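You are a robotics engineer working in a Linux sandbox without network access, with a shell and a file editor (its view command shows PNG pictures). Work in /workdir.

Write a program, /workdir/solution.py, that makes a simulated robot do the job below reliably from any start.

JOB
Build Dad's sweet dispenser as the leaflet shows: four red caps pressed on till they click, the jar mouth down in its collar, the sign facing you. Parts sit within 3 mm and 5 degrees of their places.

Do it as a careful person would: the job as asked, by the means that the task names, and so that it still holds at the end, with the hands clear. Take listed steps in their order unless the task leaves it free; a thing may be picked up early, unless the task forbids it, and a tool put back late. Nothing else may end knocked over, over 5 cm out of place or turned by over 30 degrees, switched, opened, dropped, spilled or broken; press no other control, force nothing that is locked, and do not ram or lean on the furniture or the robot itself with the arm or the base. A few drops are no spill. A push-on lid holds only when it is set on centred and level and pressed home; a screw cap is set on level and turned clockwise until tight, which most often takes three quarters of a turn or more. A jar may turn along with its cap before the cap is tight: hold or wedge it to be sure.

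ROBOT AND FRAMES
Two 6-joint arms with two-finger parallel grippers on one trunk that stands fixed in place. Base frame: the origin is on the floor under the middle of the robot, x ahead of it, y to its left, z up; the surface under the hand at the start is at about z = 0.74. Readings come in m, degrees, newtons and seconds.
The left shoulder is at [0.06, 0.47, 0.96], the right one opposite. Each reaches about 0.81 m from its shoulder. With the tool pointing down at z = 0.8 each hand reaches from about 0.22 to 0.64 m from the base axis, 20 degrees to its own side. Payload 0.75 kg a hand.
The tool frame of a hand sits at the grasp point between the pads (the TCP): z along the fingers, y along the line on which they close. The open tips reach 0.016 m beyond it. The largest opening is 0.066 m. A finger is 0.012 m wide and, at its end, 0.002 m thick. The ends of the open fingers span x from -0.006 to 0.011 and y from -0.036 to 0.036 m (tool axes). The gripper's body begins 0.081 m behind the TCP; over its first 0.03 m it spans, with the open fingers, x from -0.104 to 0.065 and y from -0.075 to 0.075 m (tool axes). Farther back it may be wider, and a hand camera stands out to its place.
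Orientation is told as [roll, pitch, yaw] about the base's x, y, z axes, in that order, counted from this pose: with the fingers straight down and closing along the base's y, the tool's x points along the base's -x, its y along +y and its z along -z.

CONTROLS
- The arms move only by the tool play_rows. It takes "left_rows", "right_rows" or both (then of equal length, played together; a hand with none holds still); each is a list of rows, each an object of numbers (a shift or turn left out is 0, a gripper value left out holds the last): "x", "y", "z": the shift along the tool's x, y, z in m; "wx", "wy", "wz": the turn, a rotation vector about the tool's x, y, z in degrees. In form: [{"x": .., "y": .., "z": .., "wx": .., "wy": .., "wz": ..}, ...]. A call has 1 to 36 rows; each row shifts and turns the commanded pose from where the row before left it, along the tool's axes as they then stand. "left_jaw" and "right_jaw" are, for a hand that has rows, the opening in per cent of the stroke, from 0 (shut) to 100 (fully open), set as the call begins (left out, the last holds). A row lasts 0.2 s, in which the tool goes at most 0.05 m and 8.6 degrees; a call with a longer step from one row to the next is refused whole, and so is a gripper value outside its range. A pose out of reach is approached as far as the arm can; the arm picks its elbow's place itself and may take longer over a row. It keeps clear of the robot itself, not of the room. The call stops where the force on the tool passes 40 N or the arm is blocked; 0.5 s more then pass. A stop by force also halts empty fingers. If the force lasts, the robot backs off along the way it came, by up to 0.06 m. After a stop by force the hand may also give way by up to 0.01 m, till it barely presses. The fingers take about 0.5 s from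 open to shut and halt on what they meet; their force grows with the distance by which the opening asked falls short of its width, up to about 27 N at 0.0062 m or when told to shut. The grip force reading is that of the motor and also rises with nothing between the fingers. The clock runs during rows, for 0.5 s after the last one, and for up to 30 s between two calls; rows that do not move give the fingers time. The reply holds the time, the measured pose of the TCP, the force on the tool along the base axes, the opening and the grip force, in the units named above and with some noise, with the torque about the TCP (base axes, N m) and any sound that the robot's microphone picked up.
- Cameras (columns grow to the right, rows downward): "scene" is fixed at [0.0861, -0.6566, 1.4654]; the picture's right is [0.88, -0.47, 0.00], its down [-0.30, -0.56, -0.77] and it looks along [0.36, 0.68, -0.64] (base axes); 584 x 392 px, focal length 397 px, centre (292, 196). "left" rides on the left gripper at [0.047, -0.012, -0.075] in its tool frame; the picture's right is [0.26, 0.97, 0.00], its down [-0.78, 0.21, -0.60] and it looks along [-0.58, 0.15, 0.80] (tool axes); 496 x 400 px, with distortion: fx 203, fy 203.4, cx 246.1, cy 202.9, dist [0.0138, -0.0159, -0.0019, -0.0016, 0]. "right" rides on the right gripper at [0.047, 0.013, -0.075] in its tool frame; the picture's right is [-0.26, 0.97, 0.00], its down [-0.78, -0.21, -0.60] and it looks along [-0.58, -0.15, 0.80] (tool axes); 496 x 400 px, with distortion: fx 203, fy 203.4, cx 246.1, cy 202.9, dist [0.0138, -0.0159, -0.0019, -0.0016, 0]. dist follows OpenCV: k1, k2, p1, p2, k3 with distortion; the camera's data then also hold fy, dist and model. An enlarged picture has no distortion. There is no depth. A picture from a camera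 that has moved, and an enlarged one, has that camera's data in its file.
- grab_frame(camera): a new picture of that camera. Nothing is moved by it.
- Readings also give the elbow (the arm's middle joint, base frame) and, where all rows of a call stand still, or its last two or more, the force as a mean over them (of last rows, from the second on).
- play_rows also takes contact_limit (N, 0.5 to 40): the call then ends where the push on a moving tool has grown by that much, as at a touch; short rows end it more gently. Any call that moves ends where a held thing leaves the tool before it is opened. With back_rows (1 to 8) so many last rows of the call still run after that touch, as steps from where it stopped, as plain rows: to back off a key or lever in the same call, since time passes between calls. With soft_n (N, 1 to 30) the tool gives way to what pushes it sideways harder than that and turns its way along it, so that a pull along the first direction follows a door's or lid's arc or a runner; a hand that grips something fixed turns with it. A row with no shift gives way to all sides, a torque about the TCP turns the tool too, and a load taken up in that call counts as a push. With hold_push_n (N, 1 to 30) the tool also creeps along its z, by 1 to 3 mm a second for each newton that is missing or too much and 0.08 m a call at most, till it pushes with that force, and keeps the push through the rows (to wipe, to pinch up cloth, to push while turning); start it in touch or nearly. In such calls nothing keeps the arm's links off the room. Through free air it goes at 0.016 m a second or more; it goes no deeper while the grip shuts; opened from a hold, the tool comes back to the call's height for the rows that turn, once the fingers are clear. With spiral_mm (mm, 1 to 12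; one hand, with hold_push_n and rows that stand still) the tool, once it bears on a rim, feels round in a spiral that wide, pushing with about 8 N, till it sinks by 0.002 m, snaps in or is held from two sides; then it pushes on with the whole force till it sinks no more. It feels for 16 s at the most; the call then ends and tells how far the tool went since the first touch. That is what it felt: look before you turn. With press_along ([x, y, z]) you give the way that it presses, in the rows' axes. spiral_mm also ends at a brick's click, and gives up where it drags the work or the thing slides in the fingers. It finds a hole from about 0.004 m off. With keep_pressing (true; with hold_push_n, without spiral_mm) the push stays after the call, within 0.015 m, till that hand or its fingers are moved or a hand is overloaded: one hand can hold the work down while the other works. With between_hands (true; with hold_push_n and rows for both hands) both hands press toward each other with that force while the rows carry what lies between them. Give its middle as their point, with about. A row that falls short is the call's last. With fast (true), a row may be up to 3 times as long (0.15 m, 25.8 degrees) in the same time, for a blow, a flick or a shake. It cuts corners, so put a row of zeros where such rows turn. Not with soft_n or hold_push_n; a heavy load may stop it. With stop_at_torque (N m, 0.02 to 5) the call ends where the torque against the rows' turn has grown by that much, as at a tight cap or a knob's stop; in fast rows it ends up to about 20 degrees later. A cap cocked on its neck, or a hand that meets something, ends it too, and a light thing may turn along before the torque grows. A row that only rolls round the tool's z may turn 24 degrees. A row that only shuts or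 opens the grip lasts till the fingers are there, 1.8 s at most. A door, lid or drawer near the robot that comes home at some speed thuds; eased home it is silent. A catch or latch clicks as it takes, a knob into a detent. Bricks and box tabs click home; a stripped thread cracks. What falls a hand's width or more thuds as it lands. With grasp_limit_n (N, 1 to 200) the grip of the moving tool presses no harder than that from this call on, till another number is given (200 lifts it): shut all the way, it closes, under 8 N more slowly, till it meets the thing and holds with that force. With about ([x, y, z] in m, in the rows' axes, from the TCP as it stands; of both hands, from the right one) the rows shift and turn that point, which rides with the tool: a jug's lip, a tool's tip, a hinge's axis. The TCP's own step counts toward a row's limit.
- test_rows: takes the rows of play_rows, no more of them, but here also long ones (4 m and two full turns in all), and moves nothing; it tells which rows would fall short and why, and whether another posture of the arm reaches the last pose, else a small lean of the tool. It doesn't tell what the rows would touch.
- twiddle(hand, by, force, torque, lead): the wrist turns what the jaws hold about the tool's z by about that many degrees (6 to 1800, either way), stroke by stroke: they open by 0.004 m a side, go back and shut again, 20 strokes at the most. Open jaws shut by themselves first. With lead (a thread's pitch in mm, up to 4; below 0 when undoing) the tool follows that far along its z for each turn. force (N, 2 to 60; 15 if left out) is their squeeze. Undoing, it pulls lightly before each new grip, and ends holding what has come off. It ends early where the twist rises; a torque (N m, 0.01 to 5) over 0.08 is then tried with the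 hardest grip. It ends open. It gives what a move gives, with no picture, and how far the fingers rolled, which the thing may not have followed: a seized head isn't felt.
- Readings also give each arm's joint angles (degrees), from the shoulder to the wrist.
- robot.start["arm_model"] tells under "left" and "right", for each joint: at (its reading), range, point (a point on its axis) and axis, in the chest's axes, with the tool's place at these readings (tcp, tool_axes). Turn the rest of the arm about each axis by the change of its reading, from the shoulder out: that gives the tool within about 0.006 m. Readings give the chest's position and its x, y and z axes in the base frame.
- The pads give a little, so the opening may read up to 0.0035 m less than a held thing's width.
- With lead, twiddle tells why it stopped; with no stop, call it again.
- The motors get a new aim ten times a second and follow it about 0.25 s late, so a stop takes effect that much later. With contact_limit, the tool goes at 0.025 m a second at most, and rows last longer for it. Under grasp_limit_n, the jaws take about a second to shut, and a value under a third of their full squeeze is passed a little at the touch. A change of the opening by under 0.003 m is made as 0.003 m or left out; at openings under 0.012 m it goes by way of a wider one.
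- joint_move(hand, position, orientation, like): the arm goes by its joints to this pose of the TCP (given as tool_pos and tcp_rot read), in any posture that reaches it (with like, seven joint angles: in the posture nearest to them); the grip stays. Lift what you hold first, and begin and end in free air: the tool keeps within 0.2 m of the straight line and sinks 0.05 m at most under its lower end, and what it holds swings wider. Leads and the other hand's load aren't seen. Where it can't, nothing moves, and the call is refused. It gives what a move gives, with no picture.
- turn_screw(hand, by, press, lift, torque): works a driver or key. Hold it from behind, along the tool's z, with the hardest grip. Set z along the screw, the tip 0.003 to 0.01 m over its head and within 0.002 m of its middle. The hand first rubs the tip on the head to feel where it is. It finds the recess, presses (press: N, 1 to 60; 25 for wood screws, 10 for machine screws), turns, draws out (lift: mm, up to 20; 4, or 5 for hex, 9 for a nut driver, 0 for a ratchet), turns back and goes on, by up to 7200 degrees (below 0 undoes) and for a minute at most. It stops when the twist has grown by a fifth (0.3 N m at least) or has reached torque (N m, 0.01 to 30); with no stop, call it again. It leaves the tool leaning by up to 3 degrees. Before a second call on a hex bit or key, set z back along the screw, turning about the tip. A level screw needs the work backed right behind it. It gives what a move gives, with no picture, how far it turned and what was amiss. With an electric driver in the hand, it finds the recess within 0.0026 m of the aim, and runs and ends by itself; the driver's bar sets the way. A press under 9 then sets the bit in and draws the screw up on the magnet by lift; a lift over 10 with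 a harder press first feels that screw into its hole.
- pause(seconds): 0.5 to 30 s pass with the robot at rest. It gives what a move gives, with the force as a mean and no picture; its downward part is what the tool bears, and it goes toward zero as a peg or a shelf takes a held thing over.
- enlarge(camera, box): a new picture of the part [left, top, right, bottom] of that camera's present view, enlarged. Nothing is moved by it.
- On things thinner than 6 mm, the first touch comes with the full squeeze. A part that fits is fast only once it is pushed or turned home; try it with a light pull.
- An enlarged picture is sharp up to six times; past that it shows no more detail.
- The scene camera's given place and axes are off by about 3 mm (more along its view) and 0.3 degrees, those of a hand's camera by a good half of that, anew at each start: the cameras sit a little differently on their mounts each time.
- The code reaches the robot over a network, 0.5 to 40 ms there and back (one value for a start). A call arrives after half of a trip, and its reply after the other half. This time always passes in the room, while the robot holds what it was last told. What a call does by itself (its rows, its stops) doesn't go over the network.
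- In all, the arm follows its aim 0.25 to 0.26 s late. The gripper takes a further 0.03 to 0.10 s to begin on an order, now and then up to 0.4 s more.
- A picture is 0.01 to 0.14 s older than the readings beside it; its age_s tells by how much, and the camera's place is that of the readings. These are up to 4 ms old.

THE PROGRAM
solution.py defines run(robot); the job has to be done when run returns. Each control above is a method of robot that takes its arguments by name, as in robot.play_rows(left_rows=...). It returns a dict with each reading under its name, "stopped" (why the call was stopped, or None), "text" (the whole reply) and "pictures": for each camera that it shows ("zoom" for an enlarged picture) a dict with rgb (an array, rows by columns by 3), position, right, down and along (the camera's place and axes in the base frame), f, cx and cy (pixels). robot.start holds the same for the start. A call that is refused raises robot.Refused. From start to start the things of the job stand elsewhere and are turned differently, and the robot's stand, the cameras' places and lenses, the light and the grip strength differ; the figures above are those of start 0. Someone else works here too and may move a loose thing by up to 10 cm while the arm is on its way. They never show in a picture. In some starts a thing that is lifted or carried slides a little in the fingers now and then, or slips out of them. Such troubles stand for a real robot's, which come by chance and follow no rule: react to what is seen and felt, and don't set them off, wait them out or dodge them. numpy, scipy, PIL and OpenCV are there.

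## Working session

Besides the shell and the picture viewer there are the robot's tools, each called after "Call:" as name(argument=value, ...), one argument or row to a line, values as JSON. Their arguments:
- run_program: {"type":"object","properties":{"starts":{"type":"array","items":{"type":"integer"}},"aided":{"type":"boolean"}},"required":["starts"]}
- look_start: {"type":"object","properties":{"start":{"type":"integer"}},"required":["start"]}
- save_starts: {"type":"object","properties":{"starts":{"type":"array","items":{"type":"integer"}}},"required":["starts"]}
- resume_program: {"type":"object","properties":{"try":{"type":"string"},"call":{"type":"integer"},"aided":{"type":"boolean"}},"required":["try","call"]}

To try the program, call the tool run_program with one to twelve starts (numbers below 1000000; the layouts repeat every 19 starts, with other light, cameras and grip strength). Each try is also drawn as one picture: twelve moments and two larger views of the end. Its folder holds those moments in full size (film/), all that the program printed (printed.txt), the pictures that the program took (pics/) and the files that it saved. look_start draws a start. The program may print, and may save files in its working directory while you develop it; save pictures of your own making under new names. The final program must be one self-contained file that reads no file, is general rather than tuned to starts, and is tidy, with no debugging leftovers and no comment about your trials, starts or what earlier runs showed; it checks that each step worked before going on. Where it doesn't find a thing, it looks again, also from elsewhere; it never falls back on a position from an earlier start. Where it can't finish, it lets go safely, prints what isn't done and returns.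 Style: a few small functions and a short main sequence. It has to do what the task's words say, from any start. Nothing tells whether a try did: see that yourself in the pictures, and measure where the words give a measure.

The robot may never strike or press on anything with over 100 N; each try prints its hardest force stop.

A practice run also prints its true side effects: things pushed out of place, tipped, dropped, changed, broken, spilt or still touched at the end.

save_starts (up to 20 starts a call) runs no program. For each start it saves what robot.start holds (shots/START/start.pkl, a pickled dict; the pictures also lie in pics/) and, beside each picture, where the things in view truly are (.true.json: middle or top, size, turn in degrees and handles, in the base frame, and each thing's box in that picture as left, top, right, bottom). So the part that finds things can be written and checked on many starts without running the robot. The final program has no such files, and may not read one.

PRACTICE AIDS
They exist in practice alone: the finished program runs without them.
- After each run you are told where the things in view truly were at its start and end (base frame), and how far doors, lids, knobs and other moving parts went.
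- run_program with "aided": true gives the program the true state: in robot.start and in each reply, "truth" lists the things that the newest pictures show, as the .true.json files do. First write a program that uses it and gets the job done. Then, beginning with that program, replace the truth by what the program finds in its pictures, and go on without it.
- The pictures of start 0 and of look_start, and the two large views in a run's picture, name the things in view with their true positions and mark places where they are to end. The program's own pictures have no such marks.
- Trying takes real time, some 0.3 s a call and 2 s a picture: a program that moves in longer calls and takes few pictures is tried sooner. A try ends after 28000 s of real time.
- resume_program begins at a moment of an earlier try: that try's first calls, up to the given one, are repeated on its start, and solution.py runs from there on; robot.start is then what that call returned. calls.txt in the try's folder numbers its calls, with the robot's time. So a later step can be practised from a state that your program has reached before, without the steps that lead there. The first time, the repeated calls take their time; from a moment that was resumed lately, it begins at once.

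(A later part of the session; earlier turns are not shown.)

View /tmp/m.png

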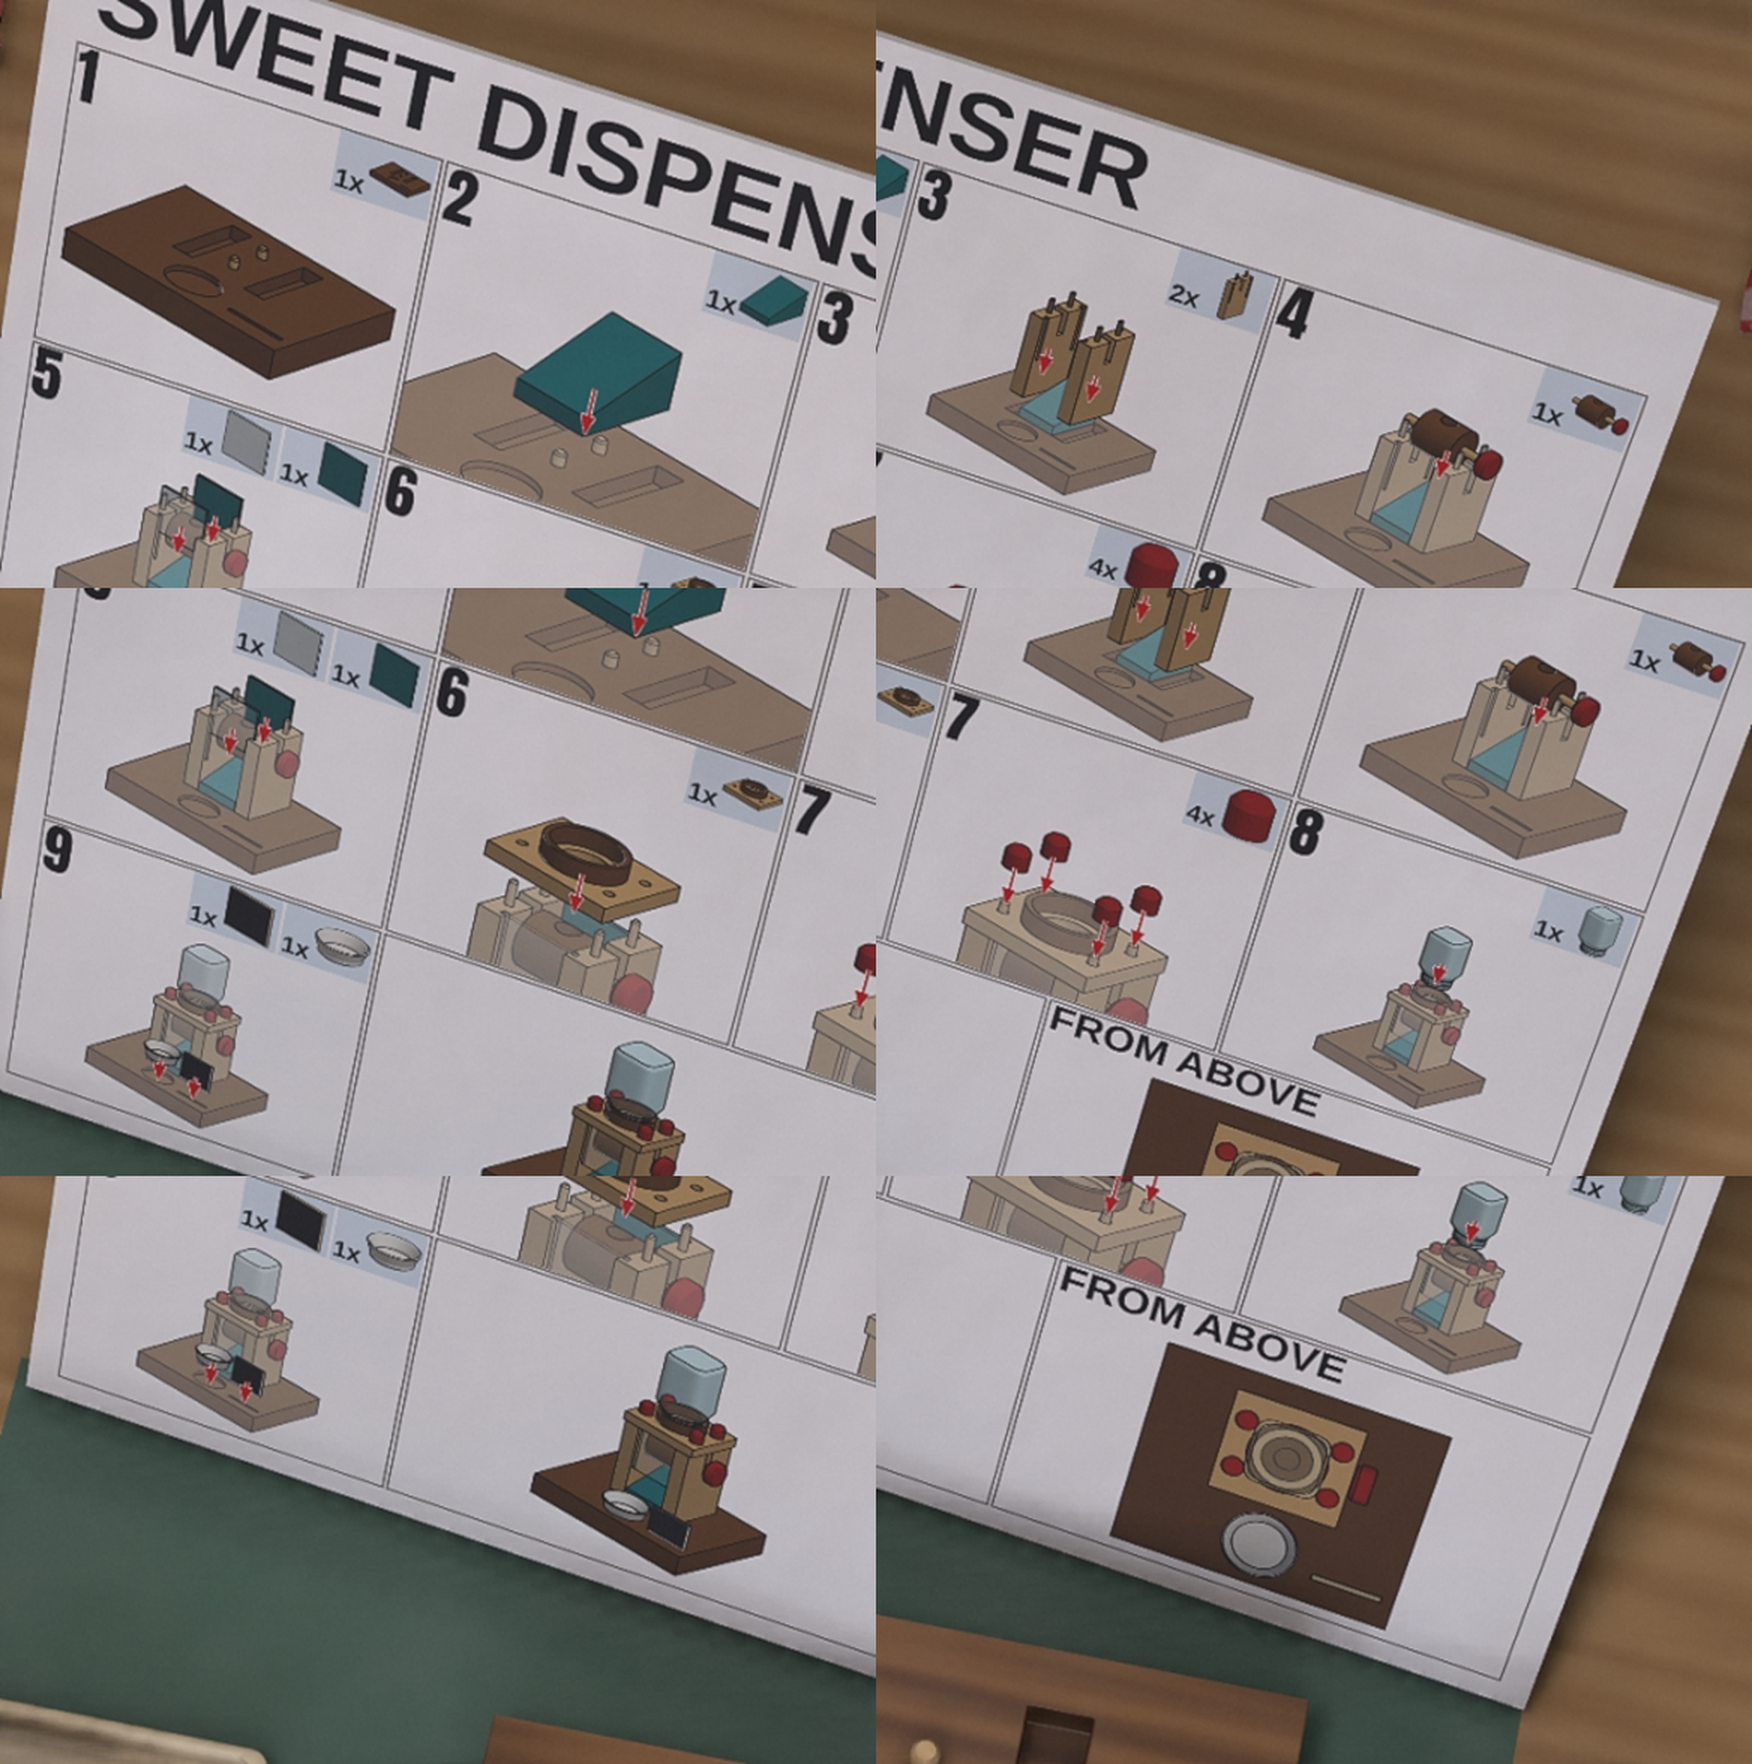

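```bash
cd /workdir; python3 - <<'E'
import json,glob,pickle
import numpy as np
short={'oak dispenser base':'base','sweet chute':'chute','grooved side board':'side','dosing drum':'drum','dispenser panel':'panel','acrylic pane':'pane','collared top plate':'top','upturned glass jar':'jar','sweet dish':'dish','chalkboard sign':'sign','dowel cap':'cap','woodwork tray':'Wtray','fittings tray':'Ftray'}
for s in range(19):
    seen={}
    for c in ['scene','left','right']:
        t=json.load(open(f'shots/{s}/pics/000_{c}.true.json'))['things']
        for x in t:
            k=(x['name'],tuple(x['centre']))
            if k not in seen: seen[k]=x
    d=pickle.load(open(f'shots/{s}/start.pkl','rb'))
    sc=d['pictures']['scene']
    print('S',s,'cam',np.round(sc['position'],2),sc['f'],'sh',d['arm_model']['left']['point'][1],d['arm_model']['right']['point'][1],d['chest position'])
    print('   ',' '.join(f"{short.get(x['name'],x['name'])}({x['centre'][0]*1000:.0f},{x['centre'][1]*1000:.0f},{x['centre'][2]*1000:.0f};{x['yaw']:.0f})" for k,x in sorted(seen.items()) if short.get(x['name']) not in ('panel',)))
E
```

```text
S 0 cam [ 0.09 -0.66  1.47] 397.2 sh [0.06, 0.47, 0.0] [0.06, -0.47, 0.0] [-0.0, -0.0, 0.9601]
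    pane(567,-362,780;-91) sign(572,-178,773;-91) top(385,-237,759;-4) drum(399,257,773;-90) cap(457,-304,754;67) cap(476,-352,754;119) cap(501,-220,754;-91) cap(502,-160,754;-91) side(545,340,816;-90) side(545,410,816;-90) base(556,34,759;-95) chute(545,225,765;-90) dish(382,488,749;-94) jar(375,-371,793;89) Wtray(475,310,759;-90)
S 1 cam [ 0.06 -0.03  2.19] 538.5 sh [0.06, 0.47, 0.0] [0.06, -0.47, 0.0] [-0.0, 0.0, 0.9601]
    pane(580,-362,780;-90) sign(580,-178,773;-90) top(402,-218,759;30) drum(399,257,773;-90) cap(483,-322,754;-179) cap(510,-282,754;-90) cap(510,-222,754;-90) cap(510,-162,754;-90) Ftray(475,-270,751;-90) side(545,340,816;-90) side(545,410,816;-90) base(553,0,759;-90) chute(545,225,765;-90) dish(383,409,755;-122) jar(419,-362,793;-16)
S 2 cam [ 0.19 -0.87  1.29] 465.2 sh [0.06, 0.47, 0.0] [0.06, -0.47, 0.0] [-0.0, 0.0, 0.96]
    pane(523,-421,780;-93) sign(532,-237,773;-93) top(365,-250,759;-73) drum(351,216,773;-90) cap(391,-384,754;55) cap(431,-351,754;-120) cap(460,-278,754;-93) cap(463,-218,754;-93) side(496,299,816;-90) side(496,369,816;-90) base(479,-19,759;-100) chute(497,184,765;-90) dish(332,445,749;-95) jar(323,-439,793;107) Wtray(427,268,759;-90)
S 3 cam [0.2  0.08 1.81] 371.3 sh [0.06, 0.47, 0.0] [0.06, -0.47, 0.0] [0.0001, -0.0, 0.9602]
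    pane(580,-462,780;-90) sign(580,-278,773;-90) top(422,-326,759;-56) drum(399,157,773;-90) cap(453,-419,754;13) cap(510,-322,754;-90) cap(510,-262,754;-90) side(545,240,816;-90) side(545,310,816;-90) base(537,-95,759;-92) chute(545,125,765;-90) dish(446,327,755;37) jar(396,-430,793;-84) Wtray(475,210,759;-90)
S 4 cam [-0.44 -0.85  2.21] 538.5 sh [0.06, 0.47, 0.0] [0.06, -0.47, 0.0] [0.0, 0.0001, 0.9601]
    pane(478,-412,780;-91) sign(483,-228,773;-91) top(334,-226,759;161) drum(299,207,773;-90) cap(383,-380,754;8) cap(393,-325,754;-37) cap(412,-271,754;-91) cap(414,-211,754;-91) side(445,290,816;-90) side(445,360,816;-90) base(437,-26,759;-87) chute(445,175,765;-90) dish(300,355,755;-90) jar(292,-331,793;111) Wtray(375,260,759;-90)
S 5 cam [ 0.39 -1.23  1.59] 538.5 sh [0.06, 0.47, 0.0] [0.06, -0.47, 0.0] [0.0001, 0.0001, 0.9599]
    pane(580,-512,780;-90) sign(580,-328,773;-90) top(400,-340,759;-90) drum(399,107,773;-90) cap(505,-453,754;-23) cap(510,-492,754;-90) cap(510,-372,754;-90) cap(510,-312,754;-90) Ftray(475,-420,751;-90) side(545,190,816;-90) side(545,260,816;-90) base(511,-135,759;-77) chute(545,75,765;-90) dish(440,276,755;-158) jar(389,-537,793;179)
S 6 cam [ 0.09 -0.75  1.2 ] 538.5 sh [0.06, 0.47, 0.0] [0.06, -0.47, 0.0] [-0.0002, 0.0001, 0.9601]
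    pane(530,-312,780;-90) sign(530,-128,773;-90) top(350,-140,759;-90) drum(349,307,773;-90) cap(403,-216,754;-48) cap(406,-292,754;-173) cap(460,-172,754;-90) cap(460,-112,754;-90) Ftray(425,-220,751;-90) side(495,390,816;-90) side(495,460,816;-90) base(484,76,759;-87) chute(495,275,765;-90) dish(350,455,755;-90) jar(308,-236,793;68)
S 7 cam [ 0.06 -0.95  1.07] 538.5 sh [0.06, 0.47, 0.0] [0.06, -0.47, 0.0] [-0.0, -0.0001, 0.9602]
    pane(480,-462,780;-90) sign(480,-278,773;-90) top(300,-290,759;-90) drum(306,160,773;-89) cap(336,-367,754;124) cap(337,-427,754;-82) cap(410,-322,754;-90) cap(410,-262,754;-90) Ftray(375,-370,751;-90) side(448,315,816;-89) side(450,245,816;-89) base(426,-79,759;-95) chute(452,130,765;-89) dish(327,321,755;-107) jar(286,-485,793;28)
S 8 cam [0.02 0.71 1.97] 478.5 sh [0.06, 0.47, 0.0] [0.06, -0.47, 0.0] [-0.0, 0.0001, 0.9599]
    pane(530,-312,780;-90) sign(530,-128,773;-90) top(350,-140,759;-90) drum(349,308,773;-90) cap(418,-199,754;-15) cap(460,-172,754;-90) cap(460,-112,754;-90) Ftray(425,-220,751;-90) side(495,390,816;-90) side(495,460,816;-90) base(470,83,759;-90) chute(495,275,765;-90) dish(383,466,755;-174) jar(346,-312,793;76) Wtray(425,360,759;-90)
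S 9 cam [ 0.05 -0.86  1.24] 500.0 sh [0.06, 0.47, 0.0] [0.06, -0.47, 0.0] [-0.0001, 0.0002, 0.9601]
    pane(530,-462,780;-90) sign(530,-278,773;-90) top(353,-302,759;81) drum(349,158,773;-90) cap(405,-422,754;-123) cap(430,-381,754;-69) cap(460,-322,754;-90) cap(460,-262,754;-90) side(495,240,816;-90) side(495,310,816;-90) base(462,-76,759;156) chute(495,125,765;-90) dish(376,330,755;-33) jar(322,-462,793;-161) Wtray(425,210,759;-90)
S 10 cam [ 0.14 -0.84  1.18] 538.3 sh [0.06, 0.47, 0.0] [0.06, -0.47, 0.0] [-0.0001, -0.0002, 0.96]
    pane(630,-412,780;-90) sign(630,-228,773;-90) top(450,-240,759;-90) drum(451,207,773;-88) cap(486,-320,754;-112) cap(523,-356,754;116) cap(560,-272,754;-90) cap(560,-212,754;-90) side(593,363,816;-88) side(595,293,816;-88) base(604,-49,759;-93) chute(598,178,765;-88) dish(453,324,755;-139) jar(454,-411,793;96) Wtray(525,261,759;-88)
S 11 cam [0.41 0.82 1.43] 420.9 sh [0.06, 0.47, 0.0] [0.06, -0.47, 0.0] [0.0, 0.0, 0.9599]
    pane(530,-412,780;-90) sign(530,-228,773;-90) top(350,-240,759;-90) drum(350,209,773;-89) cap(413,-379,754;141) cap(459,-371,754;-73) cap(460,-272,754;-90) cap(460,-212,754;-90) side(494,293,816;-89) side(494,363,816;-89) base(458,-21,759;79) chute(496,178,765;-89) dish(366,367,755;-70) jar(343,-339,793;-40) Wtray(425,262,759;-89)
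S 12 cam [ 0.11 -0.85  1.13] 538.5 sh [0.06, 0.47, 0.0] [0.06, -0.47, 0.0] [0.0002, 0.0001, 0.9599]
    pane(526,-367,780;-89) sign(523,-183,773;-89) top(335,-230,759;86) drum(349,257,773;-90) cap(387,-306,754;-75) cap(440,-285,754;-62) cap(452,-169,754;-89) cap(453,-229,754;-89) Ftray(419,-277,751;-89) side(495,340,816;-90) side(495,410,816;-90) base(514,15,759;-94) chute(495,225,765;-90) dish(350,405,755;-90) jar(304,-333,793;-69)
S 13 cam [0.22 0.78 1.38] 399.3 sh [0.06, 0.47, 0.0] [0.06, -0.47, 0.0] [0.0001, 0.0, 0.9603]
    pane(580,-362,780;-90) sign(580,-178,773;-90) top(425,-217,759;-136) drum(400,262,773;-90) cap(435,-367,754;148) cap(510,-222,754;-90) cap(510,-162,754;-90) Ftray(475,-270,751;-90) side(545,345,816;-90) side(545,415,816;-90) base(519,18,759;-76) chute(546,230,765;-90) dish(434,394,755;18) jar(358,-377,793;-109) Wtray(476,315,759;-90)
S 14 cam [-0.02 -0.83  1.87] 503.7 sh [0.06, 0.47, 0.0] [0.06, -0.47, 0.0] [-0.0, 0.0001, 0.9598]
    pane(480,-412,780;-90) sign(480,-228,773;-90) top(300,-240,759;-90) drum(301,207,773;-89) cap(372,-329,754;36) cap(376,-392,754;-113) cap(410,-272,754;-90) cap(410,-212,754;-90) side(446,290,816;-89) side(446,360,816;-89) base(414,-8,759;-171) chute(447,175,765;-89) dish(288,329,755;9) jar(314,-440,793;1) Wtray(377,260,759;-89)
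S 15 cam [ 0.06 -0.7   1.37] 509.9 sh [0.06, 0.47, 0.0] [0.06, -0.47, 0.0] [0.0, -0.0, 0.96]
    pane(570,-374,780;-94) sign(583,-190,773;-94) top(403,-190,759;-94) drum(399,257,773;-90) cap(462,-299,754;-12) cap(506,-289,754;-94) cap(510,-229,754;-94) cap(514,-169,754;-94) side(545,340,816;-90) side(545,410,816;-90) base(516,11,759;15) chute(545,225,765;-90) dish(419,377,755;-20) jar(397,-275,793;-4) Wtray(475,310,759;-90)
S 16 cam [ 0.19 -0.83  1.24] 474.5 sh [0.06, 0.47, 0.0] [0.06, -0.47, 0.0] [-0.0001, 0.0001, 0.9601]
    pane(530,-362,780;-90) sign(530,-178,773;-90) top(350,-190,759;-90) drum(349,257,773;-90) cap(417,-271,754;-55) cap(421,-362,754;-57) cap(460,-222,754;-90) cap(460,-162,754;-90) side(495,340,816;-90) side(495,410,816;-90) base(492,11,759;-92) chute(495,225,765;-90) dish(368,402,755;-63) jar(327,-370,793;-62) Wtray(425,310,759;-90)
S 17 cam [0.32 0.67 1.47] 426.3 sh [0.06, 0.47, 0.0] [0.06, -0.47, 0.0] [0.0, -0.0001, 0.96]
    pane(575,-463,780;-91) sign(578,-279,773;-91) top(398,-288,759;-91) drum(399,157,773;-90) cap(437,-450,754;71) cap(481,-453,754;-58) cap(507,-321,754;-91) cap(508,-261,754;-91) Ftray(471,-369,751;-91) side(545,240,816;-90) side(545,310,816;-90) base(557,-95,759;-92) chute(545,125,765;-90) dish(420,290,755;16) jar(385,-442,793;-91)
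S 18 cam [ 0.15 -0.86  1.13] 538.5 sh [0.06, 0.47, 0.0] [0.06, -0.47, 0.0] [-0.0, -0.0, 0.9601]
    pane(580,-412,780;-90) sign(580,-228,773;-90) top(399,-279,759;-139) drum(399,207,773;-90) cap(494,-353,754;149) cap(510,-392,754;-90) cap(510,-272,754;-90) cap(510,-212,754;-90) Ftray(475,-320,751;-90) side(545,290,816;-90) side(545,360,816;-90) base(544,-26,759;77) chute(545,175,765;-90) dish(425,329,755;-30) jar(360,-390,793;180)
```

View /tmp/m1.png

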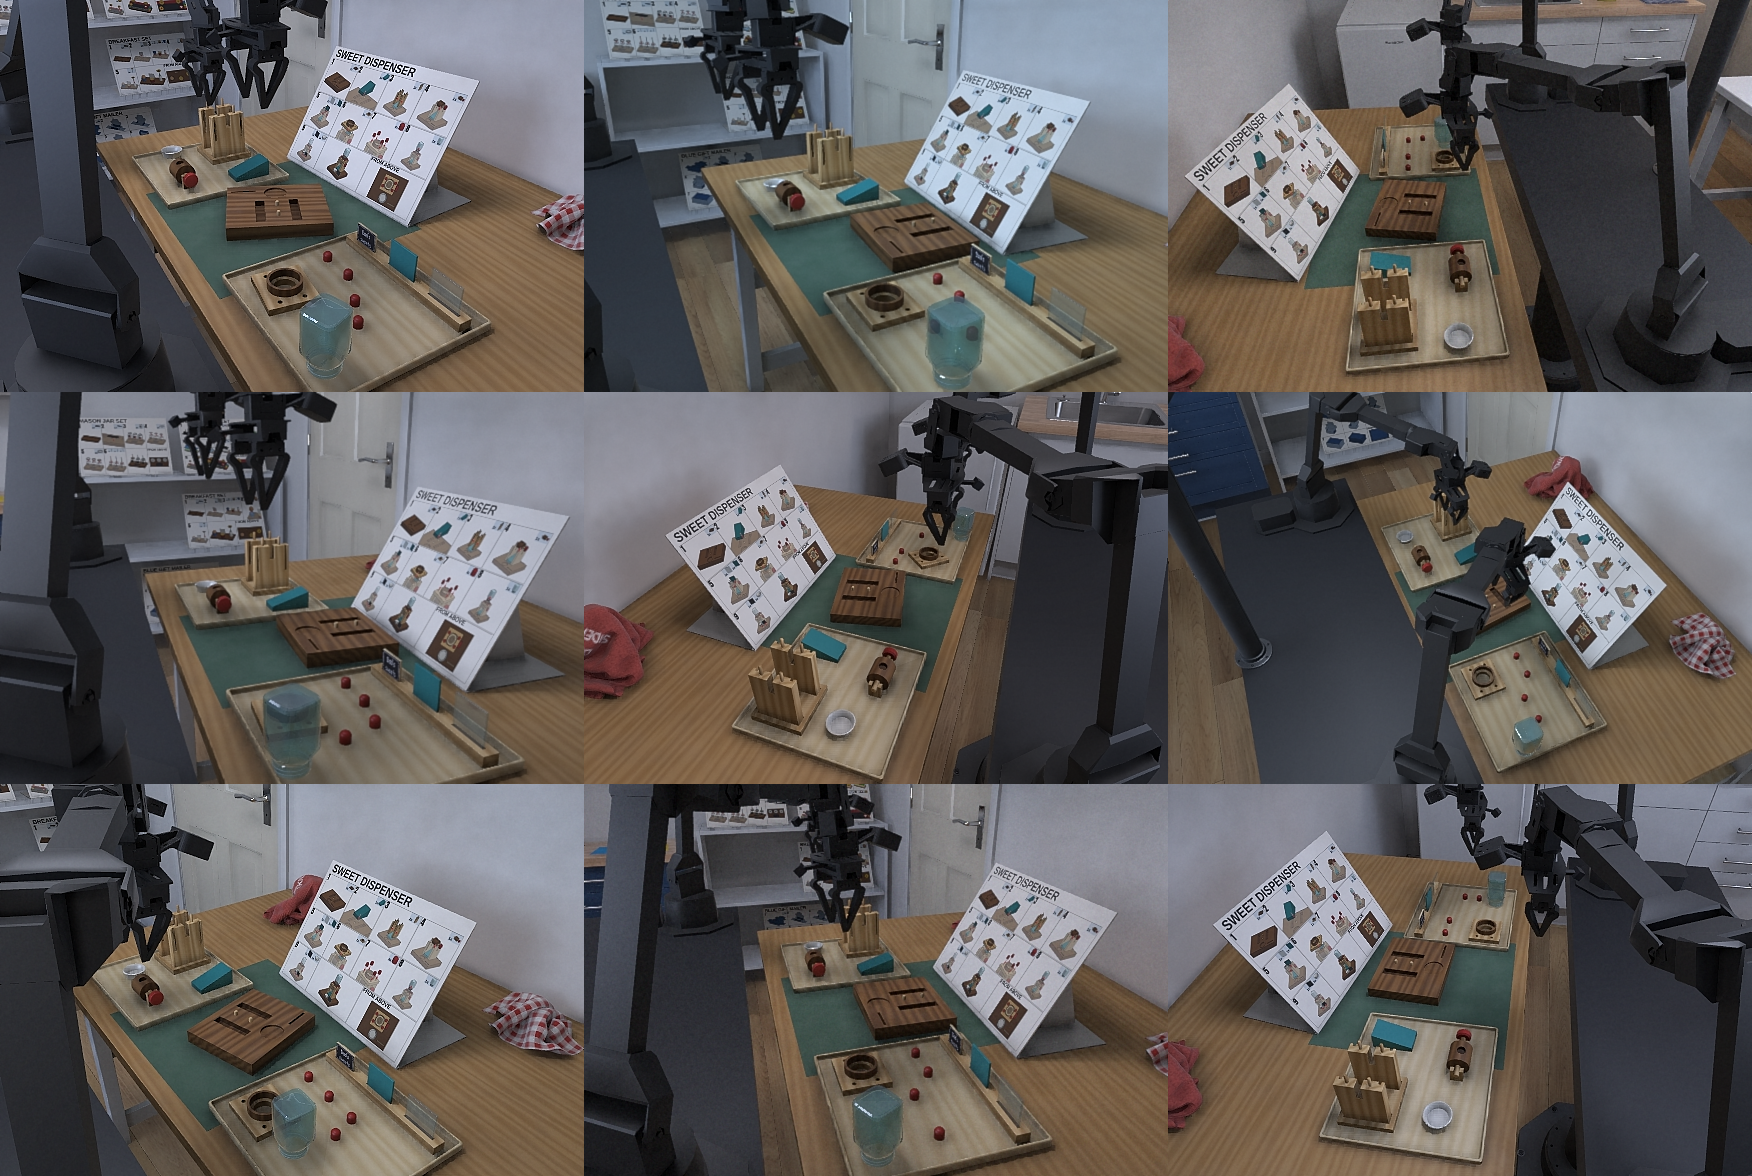

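Call:
look_start(
  start=11,
)

```text
time: 0.0
left_tool_pos: [0.336, 0.1087, 0.9888]
left_tcp_rot: [0.8, 0.8, -0.3]
left_contact_force: [-0.5, -1.1, -0.6]
left_wrist_torque: [0.01, 0.01, 0.01]
left_finger_gap: 0.0661
left_grasp_force: 0.0
left_joint angles: [52.6, 20.4, 0.0, 75.8, 0.2, 85.1, 52.2]
left_elbow: [0.1571, 0.3429, 1.2201]
right_tool_pos: [0.3247, -0.1395, 1.0466]
right_tcp_rot: [-0.9, 0.8, 0.2]
right_contact_force: [0.2, 0.6, -0.2]
right_wrist_torque: [0.0, 0.0, 0.01]
right_finger_gap: 0.0661
right_grasp_force: 0.1
right_joint angles: [51.3, 13.4, 0.0, 75.0, 0.0, 92.8, 51.0]
right_elbow: [0.1401, -0.3698, 1.2381]
chest position: [0.0, 0.0, 0.9599]
chest axes: [[1.0, 0.0, 0.0], [0.0, 1.0, 0.0], [0.0, 0.0, 1.0]]
pictures: runs/003_start11/pics/000_scene.png, runs/003_start11/pics/000_right.png, runs/003_start11/pics/000_left.png
```

View /workdir/runs/003_start11/pics/000_scene.png

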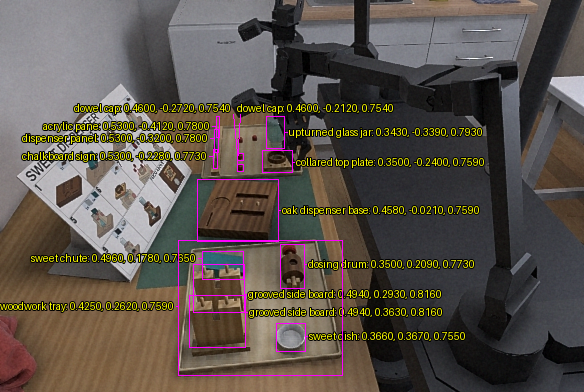

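```bash
cd /workdir
cat > solution.py <<'E'
import numpy as np, os, sys, time
from PIL import Image
def proj(p,X):
    d=np.array(X)-p['position']; z=d@p['along']
    return p['cx']+p['f']*(d@p['right'])/z, p['cy']+p['f']*(d@p['down'])/z, z
def run(robot):
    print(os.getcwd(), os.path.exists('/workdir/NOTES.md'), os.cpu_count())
    import cv2, scipy; print(cv2.__version__, scipy.__version__, np.__version__)
    sc=robot.start['pictures']['scene']
    n=0
    for t in robot.start['truth']['things'] if isinstance(robot.start['truth'],dict) else robot.start['truth']:
        if 'tray' in t['name'] or ('cap' in t['name'] and n): continue
        if 'cap' in t['name']: n=1
        u,v,z=proj(sc,t['centre'])
        r=max(t['size'])*0.6*sc['f']/z
        r=max(r,20)
        box=[max(0,u-r*1.49),max(0,v-r),min(584,u+r*1.49),min(392,v+r)]
        try:
            t0=time.time()
            p=robot.enlarge(camera='scene',box=[float(b) for b in box])['pictures']['zoom']
            Image.fromarray(p['rgb']).save('z_%s_%d.png'%(t['name'].replace(' ','_'),int(t['centre'][1]*1000)))
        except robot.Refused as e: print(e)
    r=robot.play_rows(left_rows=[{'z':0.01}])
    print(r.keys(), r['pictures'].keys()); print(r['text'])
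E
```

```text
(no output)
```

Call:
run_program(
  starts=[11,12],
  aided=true,
)

```text
start 11: the program ran to its end; ended at 3 s after 13 calls; force stops 0; side effects: none; picture: runs/004_start11/film.png
truly, at the start (base frame, m): oak dispenser base middle [0.458, -0.021, 0.759], turned 79.0 degrees; sweet chute middle [0.496, 0.178, 0.765], turned -89.0 degrees; grooved side board middle [0.494, 0.293, 0.816], turned -89.0 degrees; grooved side board middle [0.494, 0.363, 0.816], turned -89.0 degrees; dosing drum middle [0.35, 0.209, 0.773], turned -89.0 degrees; dispenser panel middle [0.53, -0.32, 0.78], turned -90.0 degrees; acrylic pane middle [0.53, -0.412, 0.78], turned -90.0 degrees; collared top plate middle [0.35, -0.24, 0.759], turned -90.0 degrees; upturned glass jar middle [0.343, -0.339, 0.793], turned -40.0 degrees; sweet dish middle [0.366, 0.367, 0.755], turned -70.0 degrees; chalkboard sign middle [0.53, -0.228, 0.773], turned -90.0 degrees; dowel cap middle [0.46, -0.212, 0.754], turned -90.0 degrees; dowel cap middle [0.413, -0.379, 0.754], turned 141.0 degrees; dowel cap middle [0.46, -0.272, 0.754], turned -90.0 degrees; dowel cap middle [0.459, -0.371, 0.754], turned -73.0 degrees; woodwork tray middle [0.425, 0.262, 0.759], turned -89.0 degrees
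truly, at the end (base frame, m): oak dispenser base middle [0.458, -0.021, 0.759], turned 79.0 degrees; sweet chute middle [0.496, 0.178, 0.765], turned -89.0 degrees; grooved side board middle [0.494, 0.293, 0.816], turned -89.0 degrees; grooved side board middle [0.494, 0.363, 0.816], turned -89.0 degrees; dosing drum middle [0.35, 0.209, 0.773], turned -89.0 degrees; dispenser panel middle [0.53, -0.32, 0.78], turned -90.0 degrees; acrylic pane middle [0.53, -0.412, 0.78], turned -90.0 degrees; collared top plate middle [0.35, -0.24, 0.759], turned -90.0 degrees; upturned glass jar middle [0.343, -0.339, 0.793], turned -40.0 degrees; sweet dish middle [0.366, 0.367, 0.755], turned -70.0 degrees; chalkboard sign middle [0.53, -0.228, 0.773], turned -90.0 degrees; dowel cap middle [0.46, -0.212, 0.754], turned -90.0 degrees; dowel cap middle [0.413, -0.379, 0.754], turned 141.0 degrees; dowel cap middle [0.46, -0.272, 0.754], turned -90.0 degrees; dowel cap middle [0.459, -0.371, 0.754], turned -73.0 degrees; woodwork tray middle [0.425, 0.262, 0.759], turned -89.0 degrees
/workdir/runs/004_start11 True 2
4.12.0 1.16.1 2.3.5
dict_keys(['stopped', 'text', 'time', 'left_tool_pos', 'left_tcp_rot', 'left_contact_force', 'left_wrist_torque', 'left_finger_gap', 'left_grasp_force', 'left_joint angles', 'left_elbow', 'right_tool_pos', 'right_tcp_rot', 'right_contact_force', 'right_wrist_torque', 'right_finger_gap', 'right_grasp_force', 'right_joint angles', 'right_elbow', "left joints allow a turn about the tool's z of", 'chest position', 'chest axes', 'truth', 'pictures']) dict_keys([])
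time: 3.1
left_tool_pos: [0.3363, 0.1079, 0.9813]
left_tcp_rot: [0.4, 0.5, -0.3]
left_contact_force: [2.2, -3.5, 3.6]
left_wrist_torque: [0.08, 0.1, 0.09]
left_finger_gap: 0.0661
left_grasp_force: 0.0
left_joint angles: [52.6, 20.4, 0.0, 77.2, 0.2, 83.2, 52.2]
left_elbow: [0.1571, 0.3429, 1.2201]
right_tool_pos: [0.3242, -0.1399, 1.0468]
right_tcp_rot: [-1.1, 0.9, 0.2]
right_contact_force: [-3.5, -3.8, -2.8]
right_wrist_torque: [0.07, -0.14, -0.02]
right_finger_gap: 0.0661
right_grasp_force: 0.1
right_joint angles: [51.3, 13.5, 0.0, 74.9, 0.1, 93.1, 51.0]
right_elbow: [0.1401, -0.3698, 1.2381]
left joints allow a turn about the tool's z of: [220.0, -120.0]
chest position: [0.0, 0.0, 0.9599]
chest axes: [[1.0, 0.0, 0.0], [0.0, 1.0, 0.0], [0.0, 0.0, 1.0]]

start 12: the program ran to its end; ended at 3 s after 13 calls; force stops 0; side effects: none; picture: runs/004_start12/film.png
truly, at the start (base frame, m): oak dispenser base middle [0.514, 0.015, 0.759], turned -94.0 degrees; sweet chute middle [0.495, 0.225, 0.765], turned -90.0 degrees; grooved side board middle [0.495, 0.34, 0.816], turned -90.0 degrees; grooved side board middle [0.495, 0.41, 0.816], turned -90.0 degrees; dosing drum middle [0.349, 0.257, 0.773], turned -90.0 degrees; dispenser panel middle [0.524, -0.275, 0.78], turned -89.0 degrees; acrylic pane middle [0.526, -0.367, 0.78], turned -89.0 degrees; collared top plate middle [0.335, -0.23, 0.759], turned 86.0 degrees; upturned glass jar middle [0.304, -0.333, 0.793], turned -69.0 degrees; sweet dish middle [0.35, 0.405, 0.755], turned -90.0 degrees; chalkboard sign middle [0.523, -0.183, 0.773], turned -89.0 degrees; dowel cap middle [0.452, -0.169, 0.754], turned -89.0 degrees; dowel cap middle [0.44, -0.285, 0.754], turned -62.0 degrees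; dowel cap middle [0.453, -0.229, 0.754], turned -89.0 degrees; dowel cap middle [0.387, -0.306, 0.754], turned -75.0 degrees; fittings tray middle [0.419, -0.277, 0.751], turned -89.0 degrees
truly, at the end (base frame, m): oak dispenser base middle [0.514, 0.015, 0.759], turned -94.0 degrees; sweet chute middle [0.495, 0.225, 0.765], turned -90.0 degrees; grooved side board middle [0.495, 0.34, 0.816], turned -90.0 degrees; grooved side board middle [0.495, 0.41, 0.816], turned -90.0 degrees; dosing drum middle [0.349, 0.257, 0.773], turned -90.0 degrees; dispenser panel middle [0.524, -0.275, 0.78], turned -89.0 degrees; acrylic pane middle [0.526, -0.367, 0.78], turned -89.0 degrees; collared top plate middle [0.335, -0.23, 0.759], turned 86.0 degrees; upturned glass jar middle [0.304, -0.333, 0.793], turned -69.0 degrees; sweet dish middle [0.35, 0.405, 0.755], turned -90.0 degrees; chalkboard sign middle [0.523, -0.183, 0.773], turned -89.0 degrees; dowel cap middle [0.452, -0.169, 0.754], turned -89.0 degrees; dowel cap middle [0.44, -0.285, 0.754], turned -62.0 degrees; dowel cap middle [0.453, -0.229, 0.754], turned -89.0 degrees; dowel cap middle [0.387, -0.306, 0.754], turned -75.0 degrees; fittings tray middle [0.419, -0.277, 0.751], turned -89.0 degrees
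/workdir/runs/004_start12 True 2
4.12.0 1.16.1 2.3.5
dict_keys(['stopped', 'text', 'time', 'left_tool_pos', 'left_tcp_rot', 'left_contact_force', 'left_wrist_torque', 'left_finger_gap', 'left_grasp_force', 'left_joint angles', 'left_elbow', 'right_tool_pos', 'right_tcp_rot', 'right_contact_force', 'right_wrist_torque', 'right_finger_gap', 'right_grasp_force', 'right_joint angles', 'right_elbow', "left joints allow a turn about the tool's z of", 'chest position', 'chest axes', 'truth', 'pictures']) dict_keys([])
time: 2.9
left_tool_pos: [0.3155, 0.1607, 1.0494]
left_tcp_rot: [1.0, 0.7, -0.2]
left_contact_force: [3.7, -4.0, 3.2]
left_wrist_torque: [0.03, 0.1, 0.0]
left_finger_gap: 0.066
left_grasp_force: 0.0
left_joint angles: [50.4, 8.9, 0.0, 80.7, 0.0, 91.6, 50.2]
left_elbow: [0.127, 0.389, 1.2468]
right_tool_pos: [0.3286, -0.1287, 1.0391]
right_tcp_rot: [-0.8, 0.6, 0.3]
right_contact_force: [2.6, 3.8, 2.1]
right_wrist_torque: [-0.07, 0.07, 0.0]
right_finger_gap: 0.066
right_grasp_force: 0.0
right_joint angles: [51.8, 15.6, 0.0, 73.2, 0.0, 92.2, 51.5]
right_elbow: [0.145, -0.361, 1.233]
left joints allow a turn about the tool's z of: [220.0, -120.0]
chest position: [0.0002, 0.0001, 0.9599]
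chest axes: [[1.0, 0.0, 0.0], [0.0, 1.0, 0.0], [0.0, 0.0, 1.0]]
```

```bash
cd /workdir; cat > mont.py <<'E'
import sys
from PIL import Image, ImageDraw
def mont(fs,cols,out='/tmp/m.png',scale=1.0,label=True):
    ims=[Image.open(f).convert('RGB') for f in fs]
    W=max(i.size[0] for i in ims);H=max(i.size[1] for i in ims)
    M=Image.new('RGB',(W*cols,H*((len(ims)+cols-1)//cols)))
    for i,im in enumerate(ims):
        if label: ImageDraw.Draw(im).text((3,3),fs[i].split('/')[-1],fill=(255,255,0))
        M.paste(im,((i%cols)*W,(i//cols)*H))
    if scale!=1: M=M.resize((int(M.size[0]*scale),int(M.size[1]*scale)),Image.LANCZOS)
    M.save(out)
if __name__=='__main__':
    mont(sys.argv[3:],int(sys.argv[1]),scale=float(sys.argv[2]))
E
python3 mont.py 3 1 runs/004_start11/z_{oak*,groo*,dosing*,sweet*} runs/004_start12/z_{oak*,groo*340*,dosing*,collared*,upturned*,chalk*}
```

```text
(no output)
```

View /tmp/m.png

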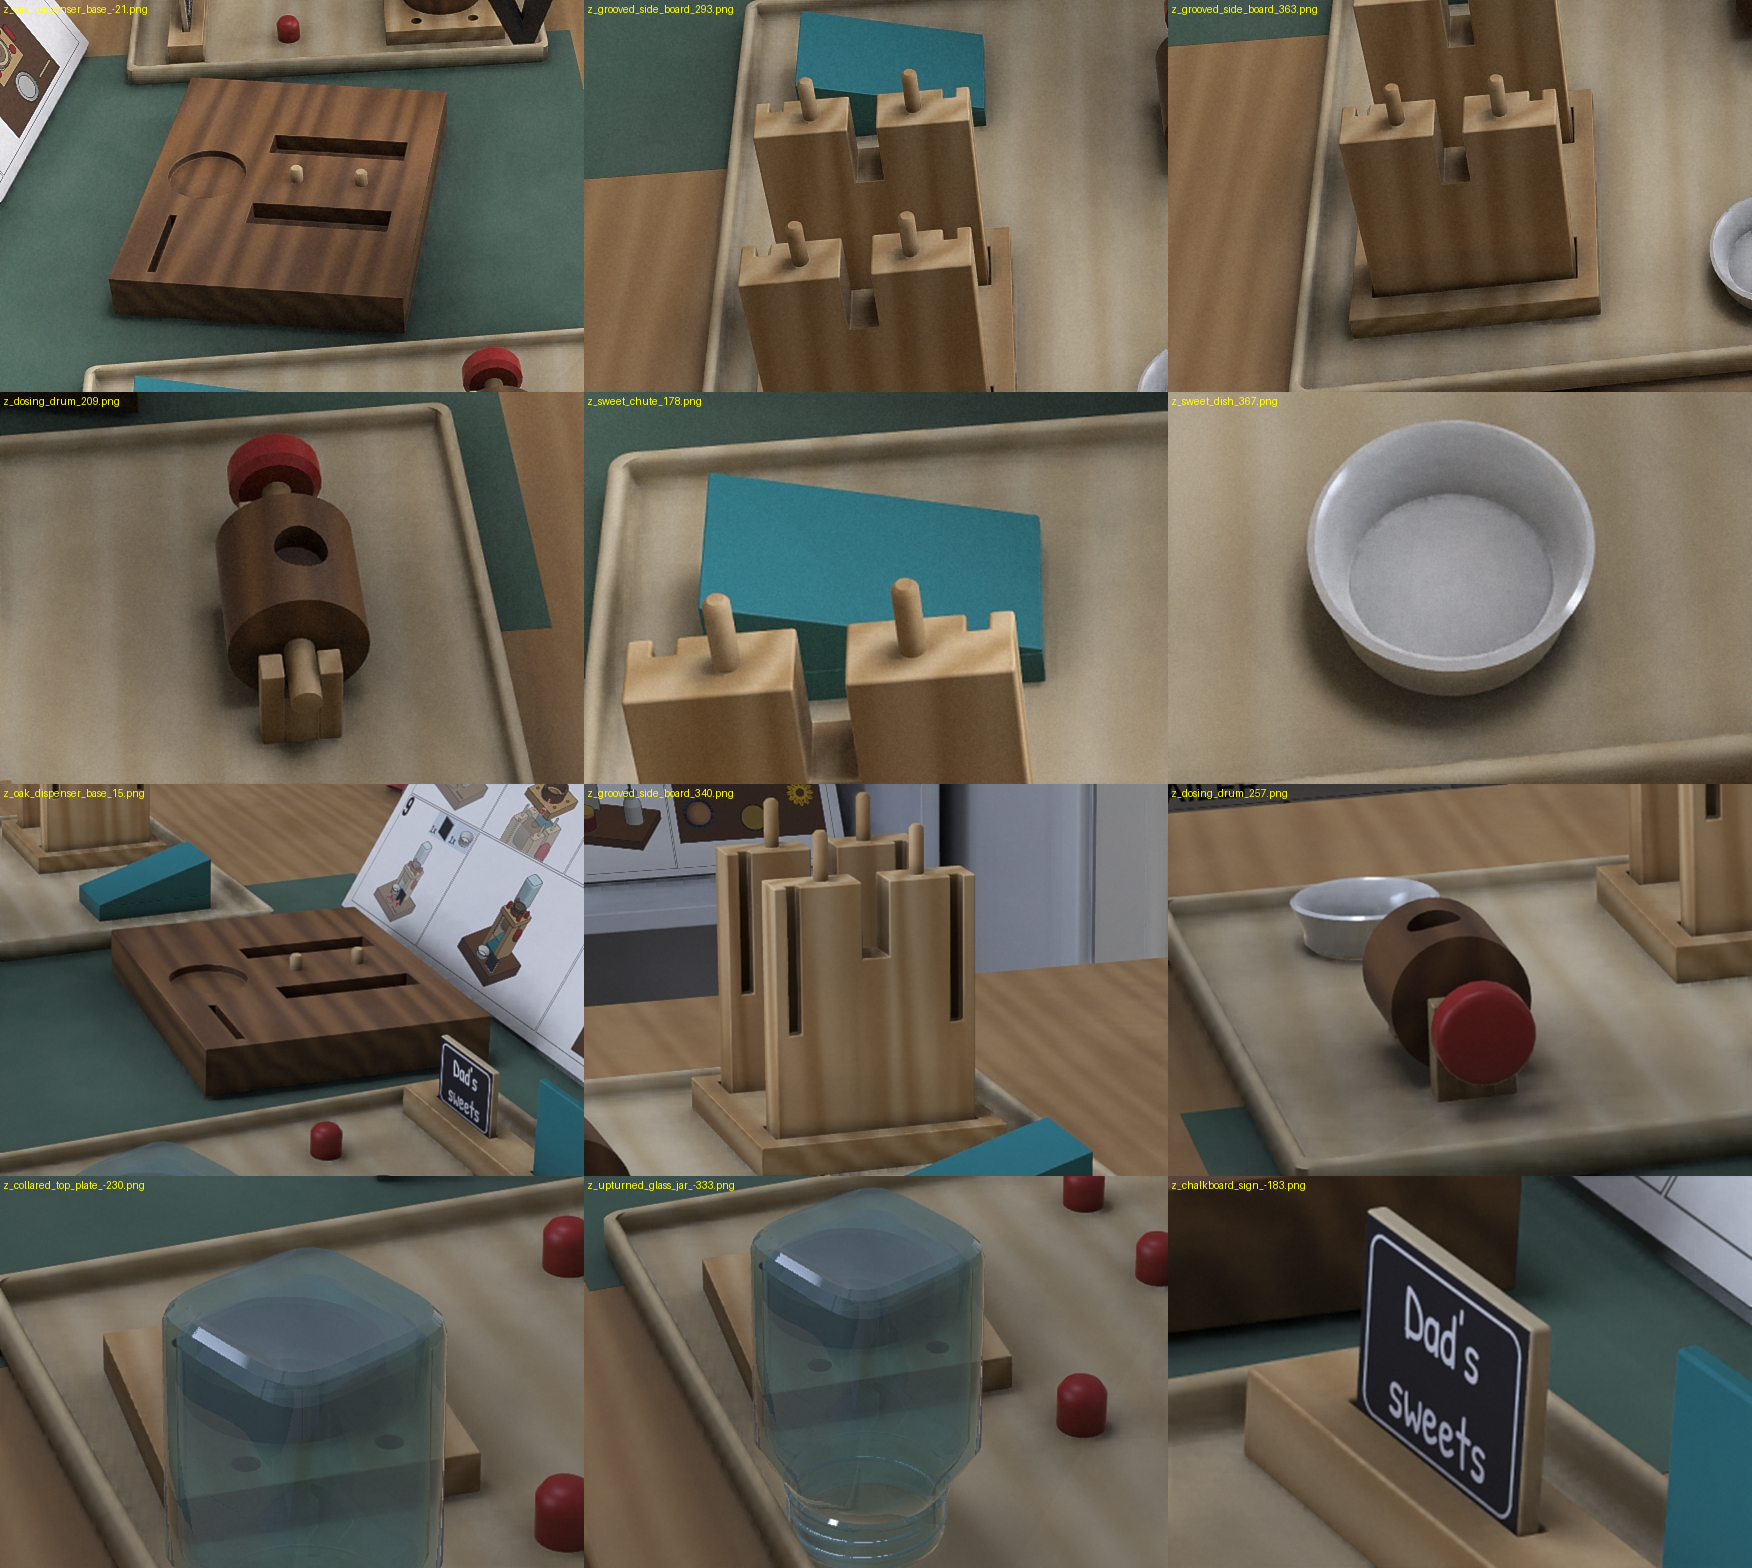

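```bash
mkdir -p /workdir/dev; cd /workdir; cat > dev/util.py <<'E'
import numpy as np, pickle, time
from scipy.spatial.transform import Rotation as Rot
R0=np.diag([-1.,1,-1])
def rpy(a): return Rot.from_euler('xyz',a,degrees=True).as_matrix()@R0
def to_rpy(R): return Rot.from_matrix(R@R0).as_euler('xyz',degrees=True)
def T(R,p):
    M=np.eye(4); M[:3,:3]=R; M[:3,3]=p; return M
def pose(r,h): return T(rpy(r[h+'_tcp_rot']),r[h+'_tool_pos'])
class Rec:
    def __init__(s,robot):
        s.robot=robot; s.log=[('start',{},robot.start)]; s.start=robot.start; s.Refused=robot.Refused; s.last=robot.start
    def __getattr__(s,n):
        def f(**k):
            r=getattr(s.robot,n)(**k); s.log.append((n,k,r))
            if 'left_tool_pos' in r: s.last=r
            return r
        return f
    def save(s): pickle.dump(s.log,open('log.pkl','wb'))
def rows_between(A,B,step=0.04,turn=8,n=1):
    rv=Rot.from_matrix(A[:3,:3].T@B[:3,:3]).as_rotvec()
    d=B[:3,3]-A[:3,3]
    n=max(n,int(np.ceil(np.linalg.norm(d)/step)),int(np.ceil(np.degrees(np.linalg.norm(rv))/turn)))
    rows=[]
    for i in range(n):
        R=A[:3,:3]@Rot.from_rotvec(rv*i/n).as_matrix()
        v=R.T@d/n; w=np.degrees(rv/n)
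        rows.append(dict(zip(['x','y','z','wx','wy','wz'],map(float,list(v)+list(w)))))
    return rows
E
cat > solution.py <<'E'
import sys; sys.path.insert(0,'/workdir/dev')
from util import *
def run(robot):
    rb=Rec(robot)
    def show(tag,r,h='left'): print(tag,r['time'],r[h+'_tool_pos'],r[h+'_tcp_rot'],r[h+'_contact_force'],r[h+'_joint angles'],r['stopped'])
    show('s',rb.last)
    G=T(rpy([0,0,0]),[0.45,0.1,0.92])
    show('go',rb.play_rows(left_rows=rows_between(pose(rb.last,'left'),G)))
    for i in range(2): show('zero',rb.play_rows(left_rows=[{}]))
    show('pause',rb.pause(seconds=2))
    for ax in 'xyz':
        for i in range(6): show(ax+'+1',rb.play_rows(left_rows=[{ax:0.001}]))
        for i in range(8): show(ax+'-1',rb.play_rows(left_rows=[{ax:-0.001}]))
    rb.save()
E
```

```text
(no output)
```

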